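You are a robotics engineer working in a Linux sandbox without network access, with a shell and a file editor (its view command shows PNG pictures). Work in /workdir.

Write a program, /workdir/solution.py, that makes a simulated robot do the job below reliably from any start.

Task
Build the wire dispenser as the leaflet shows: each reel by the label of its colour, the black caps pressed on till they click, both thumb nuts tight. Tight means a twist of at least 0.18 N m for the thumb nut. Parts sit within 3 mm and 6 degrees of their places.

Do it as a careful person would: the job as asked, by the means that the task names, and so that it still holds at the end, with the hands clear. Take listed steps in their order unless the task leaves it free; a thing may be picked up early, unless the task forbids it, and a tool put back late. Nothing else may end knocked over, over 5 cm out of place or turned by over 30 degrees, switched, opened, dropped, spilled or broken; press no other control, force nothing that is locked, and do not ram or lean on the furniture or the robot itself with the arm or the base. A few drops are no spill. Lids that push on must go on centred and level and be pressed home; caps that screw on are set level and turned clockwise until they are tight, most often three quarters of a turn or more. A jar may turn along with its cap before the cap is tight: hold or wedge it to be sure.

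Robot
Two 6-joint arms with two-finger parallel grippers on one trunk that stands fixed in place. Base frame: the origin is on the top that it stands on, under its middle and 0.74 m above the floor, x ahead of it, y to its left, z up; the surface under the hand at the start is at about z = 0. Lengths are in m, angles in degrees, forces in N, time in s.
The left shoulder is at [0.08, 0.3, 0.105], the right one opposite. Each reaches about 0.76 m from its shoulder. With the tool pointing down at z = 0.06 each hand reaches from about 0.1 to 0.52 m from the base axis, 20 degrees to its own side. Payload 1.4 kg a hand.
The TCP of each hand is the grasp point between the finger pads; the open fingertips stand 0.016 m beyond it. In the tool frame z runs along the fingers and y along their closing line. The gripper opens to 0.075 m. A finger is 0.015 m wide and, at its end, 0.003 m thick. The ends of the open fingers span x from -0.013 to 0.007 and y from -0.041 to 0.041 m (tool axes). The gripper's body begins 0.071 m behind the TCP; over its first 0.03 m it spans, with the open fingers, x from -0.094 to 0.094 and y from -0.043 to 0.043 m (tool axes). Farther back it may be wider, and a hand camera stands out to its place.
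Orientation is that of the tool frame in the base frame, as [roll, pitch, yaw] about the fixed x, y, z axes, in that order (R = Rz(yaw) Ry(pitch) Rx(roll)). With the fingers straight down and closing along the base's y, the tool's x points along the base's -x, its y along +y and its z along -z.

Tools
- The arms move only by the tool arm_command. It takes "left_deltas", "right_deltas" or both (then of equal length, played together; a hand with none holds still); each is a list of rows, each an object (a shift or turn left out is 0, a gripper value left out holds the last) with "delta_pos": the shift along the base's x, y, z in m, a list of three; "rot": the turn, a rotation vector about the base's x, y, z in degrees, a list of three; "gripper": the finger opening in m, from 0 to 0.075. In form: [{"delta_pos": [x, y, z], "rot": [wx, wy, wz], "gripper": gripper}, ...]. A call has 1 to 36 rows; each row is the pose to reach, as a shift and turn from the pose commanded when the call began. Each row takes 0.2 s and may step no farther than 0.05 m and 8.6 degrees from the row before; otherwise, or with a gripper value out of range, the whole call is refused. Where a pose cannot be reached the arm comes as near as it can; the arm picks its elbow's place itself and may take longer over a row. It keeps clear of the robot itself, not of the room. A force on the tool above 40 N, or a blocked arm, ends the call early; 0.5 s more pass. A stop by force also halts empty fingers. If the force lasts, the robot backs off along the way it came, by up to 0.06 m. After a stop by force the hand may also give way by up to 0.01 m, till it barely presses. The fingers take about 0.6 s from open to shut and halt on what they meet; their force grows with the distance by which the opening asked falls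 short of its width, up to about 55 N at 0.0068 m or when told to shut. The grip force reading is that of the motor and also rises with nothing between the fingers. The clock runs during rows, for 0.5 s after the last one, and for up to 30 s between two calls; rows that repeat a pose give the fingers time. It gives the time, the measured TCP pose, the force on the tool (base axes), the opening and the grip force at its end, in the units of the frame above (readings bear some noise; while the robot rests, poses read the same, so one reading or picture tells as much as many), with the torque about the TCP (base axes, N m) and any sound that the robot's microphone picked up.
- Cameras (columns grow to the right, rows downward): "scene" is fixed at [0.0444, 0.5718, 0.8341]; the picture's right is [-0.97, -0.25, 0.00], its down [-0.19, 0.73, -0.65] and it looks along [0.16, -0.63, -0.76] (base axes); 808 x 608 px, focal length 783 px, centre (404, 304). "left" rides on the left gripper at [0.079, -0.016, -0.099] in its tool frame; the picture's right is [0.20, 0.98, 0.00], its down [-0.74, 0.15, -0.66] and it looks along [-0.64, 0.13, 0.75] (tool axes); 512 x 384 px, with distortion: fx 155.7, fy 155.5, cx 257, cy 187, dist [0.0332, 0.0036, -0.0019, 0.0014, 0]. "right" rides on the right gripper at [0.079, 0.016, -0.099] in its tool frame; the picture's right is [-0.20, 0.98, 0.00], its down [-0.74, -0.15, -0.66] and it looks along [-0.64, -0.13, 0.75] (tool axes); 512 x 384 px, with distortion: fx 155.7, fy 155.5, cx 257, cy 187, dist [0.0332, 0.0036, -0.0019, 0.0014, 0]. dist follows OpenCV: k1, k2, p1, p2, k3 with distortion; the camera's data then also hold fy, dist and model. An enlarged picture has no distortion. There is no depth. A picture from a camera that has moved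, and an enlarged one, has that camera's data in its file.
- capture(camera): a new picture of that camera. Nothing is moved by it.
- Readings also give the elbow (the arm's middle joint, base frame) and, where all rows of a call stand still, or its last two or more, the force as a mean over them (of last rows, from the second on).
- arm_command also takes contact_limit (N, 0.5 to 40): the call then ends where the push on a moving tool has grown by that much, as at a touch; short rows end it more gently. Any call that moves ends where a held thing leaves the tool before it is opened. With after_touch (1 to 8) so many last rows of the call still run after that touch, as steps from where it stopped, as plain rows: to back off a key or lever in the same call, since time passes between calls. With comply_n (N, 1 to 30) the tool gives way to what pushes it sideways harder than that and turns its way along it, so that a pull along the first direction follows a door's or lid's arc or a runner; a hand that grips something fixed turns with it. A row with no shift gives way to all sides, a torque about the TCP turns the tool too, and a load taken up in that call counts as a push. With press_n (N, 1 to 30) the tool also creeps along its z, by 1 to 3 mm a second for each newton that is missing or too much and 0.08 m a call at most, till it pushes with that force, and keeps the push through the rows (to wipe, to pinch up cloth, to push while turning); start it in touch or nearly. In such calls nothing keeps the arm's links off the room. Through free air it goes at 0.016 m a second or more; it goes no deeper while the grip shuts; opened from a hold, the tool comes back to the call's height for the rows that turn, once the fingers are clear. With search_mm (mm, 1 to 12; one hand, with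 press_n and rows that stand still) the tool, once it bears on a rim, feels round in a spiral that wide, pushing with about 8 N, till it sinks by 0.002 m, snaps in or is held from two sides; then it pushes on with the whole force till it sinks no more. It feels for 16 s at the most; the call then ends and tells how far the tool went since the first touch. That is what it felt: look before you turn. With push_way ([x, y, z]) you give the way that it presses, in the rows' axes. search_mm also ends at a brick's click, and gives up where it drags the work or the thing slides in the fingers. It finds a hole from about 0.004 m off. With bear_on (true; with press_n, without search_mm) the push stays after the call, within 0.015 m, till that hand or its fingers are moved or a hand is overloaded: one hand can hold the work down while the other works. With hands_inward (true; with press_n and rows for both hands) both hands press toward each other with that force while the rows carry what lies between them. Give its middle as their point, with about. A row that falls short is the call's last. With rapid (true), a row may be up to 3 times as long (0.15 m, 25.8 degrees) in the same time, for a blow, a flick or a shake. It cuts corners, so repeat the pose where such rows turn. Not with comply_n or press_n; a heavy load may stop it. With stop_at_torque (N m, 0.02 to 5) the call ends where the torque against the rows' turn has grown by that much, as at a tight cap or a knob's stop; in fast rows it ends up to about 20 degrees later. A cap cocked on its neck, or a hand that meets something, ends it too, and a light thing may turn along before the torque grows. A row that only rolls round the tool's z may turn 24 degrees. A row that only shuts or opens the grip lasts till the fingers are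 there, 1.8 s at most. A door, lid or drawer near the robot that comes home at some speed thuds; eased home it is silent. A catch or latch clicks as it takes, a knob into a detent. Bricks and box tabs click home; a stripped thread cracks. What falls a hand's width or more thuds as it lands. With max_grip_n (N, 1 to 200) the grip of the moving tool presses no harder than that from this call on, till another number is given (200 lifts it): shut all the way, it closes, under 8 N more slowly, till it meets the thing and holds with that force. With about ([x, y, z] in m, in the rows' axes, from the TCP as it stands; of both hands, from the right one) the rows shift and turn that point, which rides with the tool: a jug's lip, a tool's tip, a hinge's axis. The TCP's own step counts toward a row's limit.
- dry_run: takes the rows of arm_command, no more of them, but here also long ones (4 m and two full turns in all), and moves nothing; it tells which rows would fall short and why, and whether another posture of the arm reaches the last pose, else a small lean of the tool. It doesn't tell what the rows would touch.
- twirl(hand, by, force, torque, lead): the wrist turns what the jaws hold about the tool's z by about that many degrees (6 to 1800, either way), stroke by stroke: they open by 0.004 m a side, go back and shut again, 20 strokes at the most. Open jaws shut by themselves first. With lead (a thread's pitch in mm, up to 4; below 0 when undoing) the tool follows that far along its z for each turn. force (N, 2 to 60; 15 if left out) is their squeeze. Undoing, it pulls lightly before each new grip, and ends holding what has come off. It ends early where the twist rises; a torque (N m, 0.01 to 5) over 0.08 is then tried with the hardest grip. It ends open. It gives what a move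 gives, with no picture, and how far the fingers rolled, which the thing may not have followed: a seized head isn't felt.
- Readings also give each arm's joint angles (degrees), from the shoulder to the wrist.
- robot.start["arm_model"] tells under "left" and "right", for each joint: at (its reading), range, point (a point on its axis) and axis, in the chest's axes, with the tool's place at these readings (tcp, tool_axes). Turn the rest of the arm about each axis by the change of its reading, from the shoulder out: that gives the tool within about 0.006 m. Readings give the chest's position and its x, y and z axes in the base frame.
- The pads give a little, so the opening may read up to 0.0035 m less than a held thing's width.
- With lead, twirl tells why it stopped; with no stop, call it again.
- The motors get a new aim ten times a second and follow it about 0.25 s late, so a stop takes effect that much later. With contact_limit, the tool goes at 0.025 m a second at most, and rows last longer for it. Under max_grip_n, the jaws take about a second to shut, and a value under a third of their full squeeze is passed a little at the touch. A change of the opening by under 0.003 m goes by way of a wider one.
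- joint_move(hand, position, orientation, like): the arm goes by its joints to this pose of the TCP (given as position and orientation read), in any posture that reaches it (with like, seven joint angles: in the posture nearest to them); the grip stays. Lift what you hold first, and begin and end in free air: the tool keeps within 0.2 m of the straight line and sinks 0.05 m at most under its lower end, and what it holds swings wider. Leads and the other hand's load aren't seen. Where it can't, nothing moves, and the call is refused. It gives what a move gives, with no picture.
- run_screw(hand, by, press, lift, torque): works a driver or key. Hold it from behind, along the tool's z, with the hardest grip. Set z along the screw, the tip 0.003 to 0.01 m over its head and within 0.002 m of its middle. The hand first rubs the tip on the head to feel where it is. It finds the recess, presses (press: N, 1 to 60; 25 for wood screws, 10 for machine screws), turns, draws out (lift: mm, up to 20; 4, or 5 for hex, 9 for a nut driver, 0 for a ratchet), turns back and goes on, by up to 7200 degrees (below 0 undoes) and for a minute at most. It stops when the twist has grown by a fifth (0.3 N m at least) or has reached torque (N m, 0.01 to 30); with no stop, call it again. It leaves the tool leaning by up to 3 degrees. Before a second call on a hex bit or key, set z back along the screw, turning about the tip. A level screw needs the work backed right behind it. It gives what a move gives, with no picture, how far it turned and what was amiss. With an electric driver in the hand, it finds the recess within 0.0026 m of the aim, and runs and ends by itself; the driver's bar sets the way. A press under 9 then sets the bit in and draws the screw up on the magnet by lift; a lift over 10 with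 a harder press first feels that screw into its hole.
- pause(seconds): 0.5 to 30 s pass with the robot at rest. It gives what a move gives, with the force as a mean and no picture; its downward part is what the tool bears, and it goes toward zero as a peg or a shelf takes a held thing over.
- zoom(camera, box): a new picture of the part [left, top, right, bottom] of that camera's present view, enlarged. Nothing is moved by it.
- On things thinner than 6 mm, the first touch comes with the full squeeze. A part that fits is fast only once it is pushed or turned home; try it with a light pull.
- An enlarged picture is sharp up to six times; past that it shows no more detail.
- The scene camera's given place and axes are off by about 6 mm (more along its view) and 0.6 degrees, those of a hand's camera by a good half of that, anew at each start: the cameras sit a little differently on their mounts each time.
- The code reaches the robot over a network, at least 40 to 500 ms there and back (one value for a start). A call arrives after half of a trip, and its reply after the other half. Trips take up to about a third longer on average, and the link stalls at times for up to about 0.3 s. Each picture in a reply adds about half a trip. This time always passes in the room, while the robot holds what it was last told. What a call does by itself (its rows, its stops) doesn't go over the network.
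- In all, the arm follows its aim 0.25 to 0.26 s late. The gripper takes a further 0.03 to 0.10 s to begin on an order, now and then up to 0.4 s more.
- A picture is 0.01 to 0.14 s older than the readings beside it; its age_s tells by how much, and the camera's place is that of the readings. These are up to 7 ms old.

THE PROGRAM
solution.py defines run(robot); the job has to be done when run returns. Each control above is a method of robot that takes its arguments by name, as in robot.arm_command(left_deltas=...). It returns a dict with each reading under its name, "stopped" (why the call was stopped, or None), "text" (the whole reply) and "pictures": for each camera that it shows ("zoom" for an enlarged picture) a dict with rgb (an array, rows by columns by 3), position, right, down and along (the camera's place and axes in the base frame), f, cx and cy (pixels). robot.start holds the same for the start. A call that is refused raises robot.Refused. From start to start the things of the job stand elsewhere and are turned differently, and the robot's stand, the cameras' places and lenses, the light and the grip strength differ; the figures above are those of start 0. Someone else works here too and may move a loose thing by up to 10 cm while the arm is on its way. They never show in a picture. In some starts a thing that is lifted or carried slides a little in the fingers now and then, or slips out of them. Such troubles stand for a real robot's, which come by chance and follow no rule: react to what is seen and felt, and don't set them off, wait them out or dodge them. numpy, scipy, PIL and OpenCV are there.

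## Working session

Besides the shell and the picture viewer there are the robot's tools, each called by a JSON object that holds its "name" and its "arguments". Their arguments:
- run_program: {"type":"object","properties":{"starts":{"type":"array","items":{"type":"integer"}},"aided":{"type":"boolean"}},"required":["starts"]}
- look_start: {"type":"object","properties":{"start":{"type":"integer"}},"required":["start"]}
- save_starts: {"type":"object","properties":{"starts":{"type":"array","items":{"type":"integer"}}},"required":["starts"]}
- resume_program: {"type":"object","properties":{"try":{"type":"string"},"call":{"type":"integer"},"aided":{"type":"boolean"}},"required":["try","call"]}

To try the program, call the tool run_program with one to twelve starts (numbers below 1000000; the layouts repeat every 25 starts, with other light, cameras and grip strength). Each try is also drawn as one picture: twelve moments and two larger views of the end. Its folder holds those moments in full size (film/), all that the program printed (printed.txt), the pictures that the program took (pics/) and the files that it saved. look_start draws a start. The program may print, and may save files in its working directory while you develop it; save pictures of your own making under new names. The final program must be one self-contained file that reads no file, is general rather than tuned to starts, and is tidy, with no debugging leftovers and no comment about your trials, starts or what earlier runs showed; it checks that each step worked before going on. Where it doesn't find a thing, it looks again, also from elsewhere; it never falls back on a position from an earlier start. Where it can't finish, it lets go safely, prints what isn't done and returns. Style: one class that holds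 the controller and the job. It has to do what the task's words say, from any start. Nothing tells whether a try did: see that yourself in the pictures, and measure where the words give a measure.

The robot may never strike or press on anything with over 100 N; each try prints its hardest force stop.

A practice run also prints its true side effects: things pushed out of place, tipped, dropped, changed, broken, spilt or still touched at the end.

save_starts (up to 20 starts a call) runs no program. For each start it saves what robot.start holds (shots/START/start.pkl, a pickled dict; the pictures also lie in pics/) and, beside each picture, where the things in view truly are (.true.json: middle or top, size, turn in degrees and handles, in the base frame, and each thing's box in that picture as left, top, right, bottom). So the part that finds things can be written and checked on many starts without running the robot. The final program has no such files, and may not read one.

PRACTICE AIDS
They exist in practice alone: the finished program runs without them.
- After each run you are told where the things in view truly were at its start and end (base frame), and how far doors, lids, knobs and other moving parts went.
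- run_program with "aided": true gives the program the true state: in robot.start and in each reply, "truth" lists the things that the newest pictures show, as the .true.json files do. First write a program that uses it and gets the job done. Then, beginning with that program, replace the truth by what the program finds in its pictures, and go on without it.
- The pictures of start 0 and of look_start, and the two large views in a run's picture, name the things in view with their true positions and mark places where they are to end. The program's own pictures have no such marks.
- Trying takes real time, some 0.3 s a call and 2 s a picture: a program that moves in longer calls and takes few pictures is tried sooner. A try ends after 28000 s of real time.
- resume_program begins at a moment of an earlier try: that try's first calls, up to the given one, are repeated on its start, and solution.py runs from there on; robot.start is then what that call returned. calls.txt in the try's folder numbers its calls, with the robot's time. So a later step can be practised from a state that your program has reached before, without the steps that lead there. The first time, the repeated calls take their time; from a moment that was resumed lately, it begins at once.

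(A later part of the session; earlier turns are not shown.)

```bash
cd /workdir && wc -l src/*.py && cat src/a_geometry.py
```

```text
  209 src/a_geometry.py
  207 src/b_vision.py
  138 src/c_parts.py
  312 src/d_robot.py
  493 src/e_job.py
 1359 total
"""Builds the wire dispenser shown on the leaflet.

The scene camera gives a map of the table.  Each arm is calibrated against the dispenser's
base, then fetches parts under its hand camera and lines them up with their pins by sight.
Lengths are in metres, poses are 4 x 4 matrices in the base frame.
"""
import itertools
from types import SimpleNamespace

import cv2
import numpy as np
from scipy.spatial.transform import Rotation

UP = np.array([0.0, 0.0, 1.0])
HANDS = ("right", "left")
JOINTS = [0, 1, 3, 4, 5, 6]                 # the entries of a joint reading that are real joints

# The hand, in tool axes.
FULL_OPENING = 0.075
FINGERTIP = np.array([0.002, 0.0, 0.0155])  # midway between the tip corners that the camera sees
FINGER = [(0.016, -0.0084, 0.0022, 0.003), (0.0, -0.022, 0.004, 0.006),         # z, least x, most x, thickness
          (-0.014, -0.03, 0.006, 0.0115), (-0.028, -0.035, 0.008, 0.018)]
WIND_UP = np.radians([0.3, -1.0, -0.9, 1.6, 1.2, 1.6])      # more than each joint's play; it lifts the tool
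JOINT_MARGIN = np.radians([5, 5, 16, 2.5, 8, 6])
LEANS = (-30, -20, -10, 0, 6, 12, 18, 24, 30, 36, 41)
GRIP_FORCE = 30
NUT_GRIP, NUT_TORQUE = 45, 0.35
STROKE = 90                                 # the hand turns a nut from this far left to this far right

# The dispenser's base.  Its frame lies in the middle of its top face, x towards the spindles.
BASE_TOP = 0.018
BASE_HALF = (0.095, 0.130)
SPINDLES = [(0.048, y) for y in (0.085, 0.0, -0.085)]
PINS = [(-0.041, 0.0), (-0.064, 0.029), (-0.064, -0.029)]
STUDS = [(-0.052, 0.062), (-0.052, -0.062)]
SCREWS = [(x, y) for x in (-0.083, 0.083) for y in (-0.118, 0.118)]
LABEL_X, LABEL_HALF = 0.003, (0.0086, 0.031)
COLLAR_RADIUS, COLLAR_TOP = 0.008, 0.015
SPINDLE_SHOULDER, SPINDLE_TOP, PIN_TOP, STUD_TOP = 0.039, 0.048, 0.015, 0.031


# ---------------------------------------------------------------- geometry and kinematics

def turn(vector):
    return cv2.Rodrigues(np.asarray(vector, float))[0]


def turn_vector(rotation):
    return Rotation.from_matrix(rotation).as_rotvec()


def frame(position=(0, 0, 0), rotation=np.eye(3)):
    pose = np.eye(4)
    pose[:3, :3], pose[:3, 3] = rotation, position
    return pose


def level_frame(position, yaw=0.0):
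    return frame(position, turn(UP * np.radians(yaw)))


def yaw_of(pose):
    return np.degrees(np.arctan2(pose[1, 0], pose[0, 0]))


def tilt_of(pose):
    return np.degrees(np.arccos(np.clip(pose[2, 2], -1, 1)))


def angle_between(pose, other):
    return np.degrees(np.arccos(np.clip((np.sum(pose[:3, :3] * other[:3, :3]) - 1) / 2, -1, 1)))


def place(pose, points):
    return np.asarray(points) @ pose[:3, :3].T + pose[:3, 3]


def nudged(pose, step, pivot):
    """The pose shifted by step[:3] and turned by step[3:] about the pivot."""
    rotation = turn(step[3:])
    return frame(pivot + step[:3] - rotation @ pivot, rotation) @ pose


def raised(pose, height):
    return frame(UP * height) @ pose


def swept(pose, pivot, degrees, count):
    """The poses that lead round the upright through the pivot."""
    return [nudged(pose, np.r_[0, 0, 0, UP * np.radians(degrees * k / count)], pivot) for k in range(1, count + 1)]


def tool_rotation(heading, lean):
    """Fingers down, leaning towards the heading, with the hand camera on the other side."""
    return turn(UP * np.radians(heading)) @ turn([0, -np.radians(lean), 0]) @ np.diag([-1.0, 1, -1])


def forward(arm, angles):
    """The tool pose and each joint's axis and point at these joint angles."""
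    motion, axes, points = np.eye(4), [], []
    for axis, point, change in zip(arm.axes, arm.points, angles - arm.home_angles):
        axes.append(motion[:3, :3] @ axis)
        points.append(motion[:3, :3] @ point + motion[:3, 3])
        rotation = turn(axis * change)
        motion = motion @ frame(point - rotation @ point, rotation)
    return motion @ arm.home_pose, np.array(axes), np.array(points)


def joint_twists(axes, points, pivot):
    return np.vstack([np.cross(axes, pivot - points).T, axes.T])


def inverse(arm, pose, angles=None):
    """Joint angles for a tool pose, whatever the joint limits; None beyond the arm's length."""
    if angles is None:
        angles = arm.home_angles.copy()
        out = pose[:2, 3] - arm.points[0, :2]
        azimuth = np.arctan2(out[1], out[0])
        roll = (np.arctan2(-pose[0, 1], pose[1, 1]) - azimuth + np.pi) % (2 * np.pi) - np.pi
        angles[:] = azimuth * arm.axes[0, 2], 0.4, 1.3, 1.3, np.pi / 2, roll * arm.axes[5, 2]
    weight = np.array([1, 1, 1, 0.2, 0.2, 0.2])
    for _ in range(14):
        now, axes, points = forward(arm, angles)
        spin = cv2.Rodrigues(pose[:3, :3] @ now[:3, :3].T)[0].ravel()
        error = np.r_[pose[:3, 3] - now[:3, 3], spin] * weight
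        if np.abs(error).max() < 1e-5:
            return angles
        jacobian = joint_twists(axes, points, now[:3, 3]) * weight[:, None]
        step = np.linalg.solve(jacobian.T @ jacobian + 1e-6 * np.eye(6), jacobian.T @ error)
        angles = angles + step * min(1.0, 0.5 / np.abs(step).max())
    return None


def within_limits(arm, angles):
    return np.clip(angles, arm.limits[:, 0] + JOINT_MARGIN + arm.offsets, arm.limits[:, 1] - JOINT_MARGIN + arm.offsets)


def reaches(arm, pose):
    """Whether the arm can truly take this pose, with some room left in every joint."""
    angles = inverse(arm, pose)
    return angles is not None and np.allclose(angles, within_limits(arm, angles))


def clearance(arm, pose, opening):
    """How far the hand keeps from the robot's own body at this pose; -inf if it is out of reach."""
    if not reaches(arm, pose):
        return -np.inf
    read, _, joints = forward(arm, inverse(arm, pose) - arm.offsets)
    balls = np.array([(0.08, -0.019 * np.sign(joints[0, 1]), -0.119, 0.022)] + [      # x, y, z and radius
        (x, side * y, z, radius) for side in (-1, 1) for x, y, z, radius in
        ((-0.004, opening / 2 - 0.003, 0.001, 0.018), (0, opening / 2 + 0.017, -0.06, 0.017), (-0.05, 0.033, -0.068, 0.038))])
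    balls, radii = place(read, balls[:, :3]), balls[:, 3]
    rods = [(joints[1], joints[2], 0.041), (0 * UP, 0.3 * UP, 0.033)]           # the upper arm and the trunk
    for foot in joints[0] * np.array([[1, 1, 0], [1, -1, 0]]):
        rods += [(foot, foot + 0.122 * UP, 0.047), (foot + [0, -0.07, 0.045], foot + [0, 0.07, 0.045], 0.039)]
    gaps = []
    for start, end, radius in rods:
        share = np.clip((balls - start) @ (end - start) / np.sum((end - start) ** 2), 0, 1)
        gaps.append(np.linalg.norm(balls - start - np.outer(share, end - start), axis=1) - radius - radii)
    return np.min(gaps)


def azimuth_of(arm, point):
    out = point[:2] - arm.points[0, :2]
    return np.degrees(np.arctan2(out[1], out[0]))


def distance_of(arm, point):
    return np.linalg.norm(point[..., :2] - arm.points[0, :2], axis=-1)


def outwards(arm, pose, length):
    """The pose moved away from the arm's foot."""
    out = np.r_[pose[:2, 3] - arm.points[0, :2], 0]
    return frame(length * out / np.linalg.norm(out)) @ pose


def wrapped(degrees, period=360):
    return (degrees + period / 2) % period - period / 2


def box_corners(pose, half, height):
    return place(pose, [(a * half[0], b * half[1], z) for a in (-1, 1) for b in (-1, 1) for z in (0, height)])


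def rows_along(path):
    """The rows of an arm command that lead from the path's first pose through the others."""
    return [{"delta_pos": (pose[:3, 3] - path[0][:3, 3]).tolist(),
             "rot": np.degrees(turn_vector(pose[:3, :3] @ path[0][:3, :3].T)).tolist()} for pose in path[1:]]


def hand_points(opening):
    """Points on the fingers, the gripper's body, its camera and the wrist, in tool axes."""
    points = [(x, side * (opening / 2 + y), z) for z, least, most, thickness in FINGER
              for x in np.linspace(least, most, 3) for y in (0, thickness) for side in (-1, 1)]
    points += [(x, y, -0.062) for x in (-0.07, -0.03, 0.02) for y in (-0.05, 0, 0.05)]
    points += [(x, y, z) for x, z in ((0.06, -0.078), (0.095, -0.08), (0.12, -0.105)) for y in (-0.035, -0.012, 0.012, 0.035)]
    points += [(x, y, -0.13) for x in (-0.1, -0.044) for y in (-0.04, 0.04)]
    return np.array(points)


def grasp_pose(kind, position, heading, lean):
    """The tool pose that has the part's axis on the finger pads and the tips just above its underside."""
    rotation, (end, least, most, _) = tool_rotation(heading, lean), FINGER[0]
    contact = np.clip(kind.pad_x + 0.0001 * lean, -0.006, -0.0005)
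    droop = min(rotation[2, 0] * (x - contact) for x in (least, most))
    return frame(position + UP * (kind.tip_height - droop) - rotation @ [contact, 0, end], rotation)
```

```bash
cd /workdir && cat src/b_vision.py
```

```text
# ---------------------------------------------------------------- pictures

def picture_pose(picture):
    axes = np.array([picture["right"], picture["down"], picture["along"]]).T
    return frame(picture["position"], Rotation.from_matrix(axes).as_matrix())


def make_view(picture, pose):
    return SimpleNamespace(rgb=picture["rgb"].astype(np.float32), pose=pose, lens=picture.get("dist"),
                           focal=np.array([picture["f"], picture.get("fy", picture["f"])]),
                           centre=np.array([picture["cx"], picture["cy"]]) - 0.5)


def project(view, points):
    local = (points - view.pose[:3, 3]) @ view.pose[:3, :3]
    flat = np.clip(local[..., :2] / np.maximum(local[..., 2:], 1e-4), -9, 9)
    if view.lens is not None:
        k1, k2, p1, p2 = view.lens[:4]
        x, y = flat[..., 0], flat[..., 1]
        r2 = x * x + y * y
        gain = 1 + k1 * r2 + k2 * r2 * r2
        flat = np.stack([x * gain + 2 * p1 * x * y + p2 * (r2 + 2 * x * x),
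                         y * gain + 2 * p2 * x * y + p1 * (r2 + 2 * y * y)], -1)
    return np.clip(flat * view.focal + view.centre, -9999, 9999)


def sample(view, pixels):
    """Colours at a two-dimensional array of pixels; NaN outside the picture."""
    pixels = pixels.astype(np.float32)
    return cv2.remap(view.rgb, pixels[..., 0], pixels[..., 1], cv2.INTER_LINEAR, borderValue=(np.nan,) * 3)


def ground_grid(centre, half, height, step):
    xs, ys = (centre[k] + np.arange(-half[k], half[k] + step / 2, step) for k in (0, 1))
    return np.stack([*np.meshgrid(xs, ys, indexing="ij"), np.full((len(xs), len(ys)), height)], -1)


def top_view(view, grid):
    return sample(view, project(view, grid))


def table_colour(colours):
    """The commonest colour among those that could be the table's pale wood."""
    colours = colours.reshape(-1, 3)
    red, green, blue = colours.T
    pale = (red > 1.25 * blue) & (green > 0.72 * red) & (green < 1.08 * red) & (red > 60)
    return np.median(colours[pale], 0) if pale.sum() > 200 else None


def shades(colours, table):
    """Logarithms of brightness, redness and blueness, each relative to the table."""
    logs = np.log((np.nan_to_num(colours, nan=0.0) + 4) / (table + 4))
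    return np.stack([logs[..., 1], logs[..., 0] - logs[..., 1], logs[..., 2] - logs[..., 1]], -1)


# ---------------------------------------------------------------- fitting outlines to edges

CONTRAST = {"blue": (-1, 0, 1), "green": (-1, 1, 0), "red": (1, -1, 0), "metal": (-0.3, 0, 1)}
EITHER_WAY = (0, 0, 0)


def circle(centre, radius, count):
    angles = np.arange(count) * 2 * np.pi / count
    outward = np.c_[np.cos(angles), np.sin(angles), np.zeros(count)]
    return np.asarray(centre) + radius * outward, outward


def rectangle(centre, half, step):
    points, outward = [], []
    for axis, side in itertools.product((0, 1), (-1, 1)):
        normal, along = np.eye(3)[axis] * side, np.eye(3)[1 - axis]
        reach = half[1 - axis] - 0.002
        for shift in np.linspace(-reach, reach, int(2 * reach / step) + 2):
            points.append(np.asarray(centre) + normal * half[axis] + along * shift)
            outward.append(normal)
    return np.array(points), np.array(outward)


def outline(*curves):
    """Joins curves (points, outward directions, colour weights that fall outwards)."""
    return SimpleNamespace(points=np.vstack([c[0] for c in curves]), outward=np.vstack([c[1] for c in curves]),
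                           contrast=np.vstack([np.tile(c[2], (len(c[0]), 1)) for c in curves]).astype(float))


def base_outline(labels):
    curves = [(*rectangle((LABEL_X, y, 0.0003), LABEL_HALF, 0.003), CONTRAST[colour])
              for colour, (_, y) in zip(labels, SPINDLES)]
    curves += [(*circle((x, y, 0.0005), 0.004, 16), CONTRAST["metal"]) for x, y in SCREWS]
    curves += [(*circle((x, y, COLLAR_TOP), COLLAR_RADIUS, 24), CONTRAST["metal"]) for x, y in STUDS]
    return outline(*curves)


def find_edges(view, shape, pose, reach):
    """For each outline point, the strongest edge within reach along its normal in the picture.

    Returns edge pixels, normals, pixels per metre and which points have an edge at all.
    """
    pixels = project(view, place(pose, shape.points))
    along = project(view, place(pose, shape.points + 1e-4 * np.cross(shape.outward, UP))) - pixels
    normals = along[:, ::-1] * [-1, 1] / (np.linalg.norm(along, axis=1, keepdims=True) + 1e-12)
    outward = project(view, place(pose, shape.points + 1e-4 * shape.outward)) - pixels
    normals *= np.sign((outward * normals).sum(1, keepdims=True))
    scale = view.focal[0] / np.maximum((place(pose, shape.points) - view.pose[:3, 3]) @ view.pose[:3, 2], 0.02)
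    span = np.clip(reach * scale, 2, 30)
    count = int(2 * span.max()) + 4
    steps = np.arange(-count, count + 1) * 0.5
    colours = sample(view, pixels[:, None] + steps[None, :, None] * normals[:, None])
    drop = np.nan_to_num(colours[:, :-4] + colours[:, 1:-3] - colours[:, 3:-1] - colours[:, 4:]) / 2
    drop /= np.nan_to_num(colours[:, 2:-2]).mean((1, 2), keepdims=True) + 10
    either_way = ~shape.contrast.any(1, keepdims=True)
    strength = np.where(either_way, np.linalg.norm(drop, axis=2), (drop * shape.contrast[:, None]).sum(2))
    steps, rows = steps[2:-2], np.arange(len(pixels))
    best = np.where(np.abs(steps) <= span[:, None], strength, -9).argmax(1)
    before, peak, after = (strength[rows, best + k] for k in (-1, 0, 1))
    shift = steps[best] + 0.5 * np.clip(0.5 * (before - after) / np.minimum(before - 2 * peak + after, -1e-6), -0.5, 0.5)
    found = (peak > 0.06) & (peak >= before) & (peak >= after) & np.isfinite(colours[:, count, 0])
    return pixels + shift[:, None] * normals, normals, scale, found


def fit_outline(views, shape, guess, pivot, doubt, reaches_out, start=None, rough=0.0):
    """Fits an outline's pose to the views.

    doubt holds the guess's standard deviations (shifts of the pivot, then turns).  The result
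    has the pose, its covariance and which outline points lie on an edge.
    """
    prior, step = np.diag(np.asarray(doubt, float) ** -2), np.zeros(6) if start is None else start.copy()
    for reach in reaches_out:
        edges = [find_edges(view, shape, nudged(guess, step, pivot), reach) for view in views]
        pixel = np.concatenate([1 / edge[2] for edge in edges])
        found = np.concatenate([edge[3] for edge in edges])
        noise = 0.5 * pixel + 0.00005 + rough

        def misses(at):
            points = place(nudged(guess, at, pivot), shape.points)
            return pixel * np.concatenate([((project(view, points) - edge[0]) * edge[1]).sum(1)
                                           for view, edge in zip(views, edges)])

        miss = misses(step)
        jacobian = np.array([(misses(step + 1e-6 * axis) - miss) / 1e-6 for axis in np.eye(6)]).T
        for _ in range(4):
            weight = found / (1 + (miss / np.maximum(noise, reach / 4)) ** 2) ** 2 / (2 * noise + reach / 4) ** 2
            information = jacobian.T @ (jacobian * weight[:, None]) + prior
            change = -np.linalg.solve(information, jacobian.T @ (weight * miss) + prior @ step)
            step, miss = step + change, miss + jacobian @ change
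    on_edge = (found & (np.abs(miss) < 2 * noise)).reshape(len(views), -1).any(0)
    return SimpleNamespace(pose=nudged(guess, step, pivot), on_edge=on_edge, step=step,
                           covariance=np.linalg.inv(information - prior + 1e-3 * prior))


# ---------------------------------------------------------------- finding the dispenser's base

def label_maps(colours, table):
    _, redness, blueness = np.moveaxis(shades(colours, table), -1, 0)
    return {"blue": np.clip((blueness - 0.6) * 4, 0, 1) * (redness < -0.3),
            "green": np.clip((-redness - 0.4) * 4, 0, 1) * (blueness < 0.45),
            "red": np.clip((redness - 0.5) * 4, 0, 1) * (blueness > 0.1)}


def match_labels(view, table, centre, half, yaws, orders):
    """The best match of the row of three labels: its score, level pose and order of colours."""
    step = 0.002
    grid = ground_grid(centre, np.add(half, 0.13), BASE_TOP, step)
    maps = {name: cv2.dilate(m.astype(np.float32), np.ones((2, 2))) for name, m in label_maps(top_view(view, grid), table).items()}
    best = (-np.inf, None, None)
    for yaw in yaws:
        scores = {}
        for slot, (_, y) in enumerate(SPINDLES):
            corners = [(LABEL_X + a * LABEL_HALF[0], y + b * LABEL_HALF[1], 0) for a, b in ((1, 1), (1, -1), (-1, -1), (-1, 1))]
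            mask = np.zeros((131, 131), np.float32)
            cv2.fillPoly(mask, [np.round(place(level_frame((0, 0, 0), yaw), corners)[:, 1::-1] / step + 65).astype(np.int32)], 1)
            mask = (1.7 * mask - 0.7 * cv2.dilate(mask, np.ones((9, 9)))) / mask.sum()
            for colour in {order[slot] for order in orders}:
                scores[slot, colour] = cv2.matchTemplate(maps[colour], mask, cv2.TM_CCORR)
        for order in orders:
            _, score, _, (column, row) = cv2.minMaxLoc(sum(scores[key] for key in enumerate(order)) / 3)
            if score > best[0]:
                best = (score, level_frame(grid[row + 65, column + 65], yaw), order)
    return best


def find_fingertips(view, opening):
    """The point FINGERTIP in camera axes, from a view in tool axes; None if the tips are unclear."""
    brightness = cv2.GaussianBlur(view.rgb[..., 0], (0, 0), 1.0)
    across = np.array([0, opening / 2 + 0.0022, 0])
    rays = []
    for side in (1, -1):
        marks = np.array([[0, 0, 0], [-0.003, side * 0.006, -0.03], [-0.008, 0, -0.045]])
        tip, shaft, inside = project(view, FINGERTIP + side * across + marks)
        column, row = np.clip(np.round(inside).astype(int), 4, np.subtract(brightness.shape[::-1], 5))
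        dark = np.median(brightness[row - 4:row + 5, column - 4:column + 5])
        light = np.percentile(brightness[:max(int(tip[1]), 20)], 30)
        mask = cv2.morphologyEx((brightness < (dark + light) / 2).astype(np.uint8), cv2.MORPH_OPEN, np.ones((3, 3)))
        parts = cv2.connectedComponents(mask)[1]
        pixels = np.argwhere(parts == parts[row, column])[:, ::-1]
        pixels = pixels[np.linalg.norm(pixels - tip, axis=1) < 0.016 * view.focal[0] / 0.14]
        if not mask[row, column] or light < 1.5 * dark or len(pixels) < 50:
            return None
        extent = pixels @ ((tip - shaft) / np.linalg.norm(tip - shaft))
        end = pixels[extent > extent.max() - 3]
        if len(end) > 45:
            return None
        rays.append(np.r_[(end.mean(0) - view.centre) / view.focal, 1])
    depths = np.linalg.lstsq(np.c_[rays[0], -rays[1]], 2 * across @ view.pose[:3, :3], rcond=None)[0]
    middle = (depths[0] * rays[0] + depths[1] * rays[1]) / 2
    return middle if np.linalg.norm(place(view.pose, middle) - FINGERTIP) < 0.02 else None
```

```bash
cd /workdir && cat src/c_parts.py
```

```text
# ---------------------------------------------------------------- finding the loose parts

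def part_kind(name, profile, ring, shades, contrast, **more):
    """A part's frame lies in the middle of its underside.

    profile holds its corners (radius, height) in millimetres, shades the limits of the colours
    that it takes on, and ring the radius of a circle that shows on its top.
    """
    profile = np.array(profile) / 1000
    fields = dict(opening=2 * profile[:, 0].max() + 0.011, length=0.0, rest=0.0, rough=0.0, tip_height=0.002, pad_x=-0.003,
                  rings=[(0.0, 0.0)], bright_bevel=False)
    return SimpleNamespace(name=name, profile=profile, radius=profile[:, 0].max(), height=profile[:, 1].max(),
                           ring=ring, shades=shades, contrast=contrast, **{**fields, **more})


BARE_TABLE = [[(-1.3, 0.6), (-0.11, 0.14), (-0.22, 0.2)]]
ANY_WOOD = [[(-2.2, 0.6), (-0.11, 0.55), (-0.25, 0.28)]]
WASHER = part_kind("felt washer", [(20, 0.5), (20, 7.5), (19.4, 8)], 0.00575,
                   [[(-1.4, 0.1), (-0.42, -0.04), (0.24, 0.8)]], (-1, 0, 1), tip_height=0.0015)
CAP = part_kind("black cap", [(11, 0.1), (11, 12), (9, 16)], 0.009,
                [[(-4, -0.45), (-0.45, 0.05), (0.12, 0.9)]], EITHER_WAY, tip_height=0.0035)
ROLLER = part_kind("nylon roller", [(12, 0.4), (12, 13.4), (11.4, 14)], 0.0033,
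                   [[(-0.35, 1.2), (-0.34, -0.02), (0.2, 0.7)]], EITHER_WAY)
NUT = part_kind("thumb nut", [(12.9, 5.1), (12.9, 12.9), (11.9, 14)], 0.0033,
                [[(-1.2, 0.6), (-0.12, 0.3), (-3, -0.24)]], EITHER_WAY,
                rough=0.0003, tip_height=0.003, pad_x=-0.001, bright_bevel=True)
GUARD = part_kind("guard", [(17, 0.3), (17, 5.7), (16.7, 6)], 0.0035,
                  [[(-1.5, 0.2), (0.26, 0.9), (-3, -0.16)]], (1, -0.5, -1),
                  length=0.156, rest=0.012, tip_height=0.0003, rings=[(0.062, 0.0), (-0.062, 0.0)])
REELS = {colour: part_kind(colour + " reel", [(28, 0.4), (28, 29.4), (27.4, 30)], 0.006, [[(-2.5, 0.6), *shade]], CONTRAST[colour])
         for colour, shade in (("blue", [(-2, -0.33), (0.75, 3)]), ("green", [(-2, -0.48), (-1, 0.45)]), ("red", [(0.52, 3), (0.05, 1)]))}

KINDS = [WASHER, *REELS.values(), CAP, ROLLER, GUARD, NUT]


def loose_part(kind, pose, score=1.0):
    return SimpleNamespace(kind=kind, pose=pose, score=score, failures=[])


def extent(kind):
    """Half the part's length and half its width."""
    return np.array([max(kind.length / 2, kind.radius), kind.radius])


def covers(kind, pose, points, margin):
    """Which points lie over the part, or within the margin of it."""
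    local = place(np.linalg.inv(pose), points)[..., :2]
    if kind.length:
        return (np.abs(local) < extent(kind) + margin).all(-1)
    return np.linalg.norm(local, axis=-1) < kind.radius + margin


def rim(kind, step):
    if kind.length:
        return rectangle((0, 0, 0), extent(kind), 2 * step)
    return circle((0, 0, 0), kind.radius, max(int(2 * np.pi * kind.radius / step), 16))


def likeness(ranges, colours, table):
    """How well each colour lies within one of these ranges of shade, from 0 to 1."""
    shade, softness = shades(colours, table), np.array([0.3, 0.1, 0.14])
    margins = [np.minimum(shade - low, high - shade) / softness for low, high in np.swapaxes(ranges, 1, 2)]
    return (np.clip(0.5 + np.array(margins), 0, 1).prod(-1).max(0) * np.isfinite(colours[..., 0])).astype(np.float32)


def spot_parts(view, table, kind, centre, half, floor, step=0.002):
    """Places where a silhouette of the part's shape and colour stands on the floor, best first."""
    pad = int((extent(kind)[0] + 0.012) / step)
    grids = [ground_grid(centre, np.add(half, pad * step), floor + z, step) for z in (0, kind.profile[1, 1])]
    layers = [top_view(view, grid) for grid in grids]
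    alike = [likeness(kind.shades, colours, table) for colours in layers]
    ground = BARE_TABLE if floor < BASE_TOP else ANY_WOOD
    bottom, top = ((1 - like) * (0.5 + 0.5 * likeness(ground, colours, table)) for like, colours in zip(alike, layers))
    spots = grids[0][pad:-pad, pad:-pad]
    away = spots[..., :2] - view.pose[:2, 3]

    def at(image, offset):
        row, column = pad + np.round(offset[:2] / step).astype(int)
        return image[row:row + spots.shape[0], column:column + spots.shape[1]]

    scores = []
    yaws = np.arange(0, 180, 3) if kind.length else [0]
    for yaw in yaws if alike[1].max() > 0.5 else []:
        points, outward = (v @ turn(UP * np.radians(yaw)).T for v in rim(kind, 0.006))
        total = 0
        for point, normal in zip(points, outward):
            inside = at(alike[1], point - 0.0025 * normal) + at(alike[1], point - 0.33 * kind.radius * normal)
            beyond = point + 0.003 * normal
            total += inside / 2 * np.where(away @ normal[:2] > 0, at(top, beyond), at(bottom, beyond))
        scores.append(total / len(points))
    found, best = [], np.max(scores, 0) if scores else np.zeros((1, 1))
    while best.max() > 0.4 and len(found) < 6:
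        cell = np.unravel_index(best.argmax(), best.shape)
        near = np.linalg.norm(spots - spots[cell], axis=-1) < max(1.8 * kind.radius, kind.length / 2)
        middle = spots[near & (best > best[cell] - 0.05)].mean(0)
        yaw = yaws[np.argmax([score[cell] for score in scores])]
        found.append(loose_part(kind, level_frame(middle, yaw), best[cell]))
        best[near] = 0
    return found


def part_outline(kind, pose, camera, hidden=None):
    """The part's silhouette and rings as the camera sees them, less what hidden(points) marks."""
    eye = place(np.linalg.inv(pose), camera)
    points, outward = rim(kind, 0.0015)
    corners = points[:, None] + (kind.profile[:, :1] - kind.radius) * outward[:, None] + kind.profile[:, 1:] * UP
    spread = ((corners - eye) * outward[:, None]).sum(-1) / (eye[2] - corners[..., 2])
    curves = [(corners[np.arange(len(points)), spread.argmax(1)], outward, kind.contrast)]
    curves += [(*circle((x, y, kind.height), kind.ring, max(int(kind.ring * 4000), 16)), EITHER_WAY) for x, y in kind.rings]
    if kind.bright_bevel:
        near = (outward * (eye - points)).sum(1) > 0
        curves += [(corners[near, -2], outward[near], (0.4, 0.4, 0)), (corners[near, -1], outward[near], (-0.4, -0.4, 0))]
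    shape = outline(*curves)
    keep = slice(None) if hidden is None else ~hidden(place(pose, shape.points))
    return SimpleNamespace(**{name: values[keep] for name, values in vars(shape).items()})


def fit_part(views, kind, guess, doubt, hidden=None, reach=0.003):
    """Fits a part's pose; the result's share tells how much of its outline is truly there."""
    pivot, step = place(guess, (0, 0, kind.height / 2)), np.zeros(6)
    for reaches_out in ((reach, reach, 0.6 * reach), (0.0012, 0.0008, 0.0008)):
        shape = part_outline(kind, nudged(guess, step, pivot), views[0].pose[:3, 3], hidden)
        fit = fit_outline(views, shape, guess, pivot, doubt, reaches_out, step, kind.rough)
        step = fit.step
    fit.share = fit.on_edge.mean()
    return fit


def locate_part(view, kind, guess, doubt, hidden=None):
    """The best fit of a part that may be a centimetre from the guess."""
    fits = []
    for offset, reach in itertools.product(0.006 * np.vstack([np.zeros(3), -np.eye(3)[::-1], np.eye(3)[::-1]]), (0.003, 0.007)):
        fits.append(fit_part([view], kind, guess @ frame(offset), doubt, hidden, reach))
        if fits[-1].share > 0.85:
            break
    best = max(fits, key=lambda fit: fit.share)
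    return max(fit_part([view], kind, best.pose, doubt, hidden, 0.0015), best, key=lambda fit: round(fit.share, 1))
```

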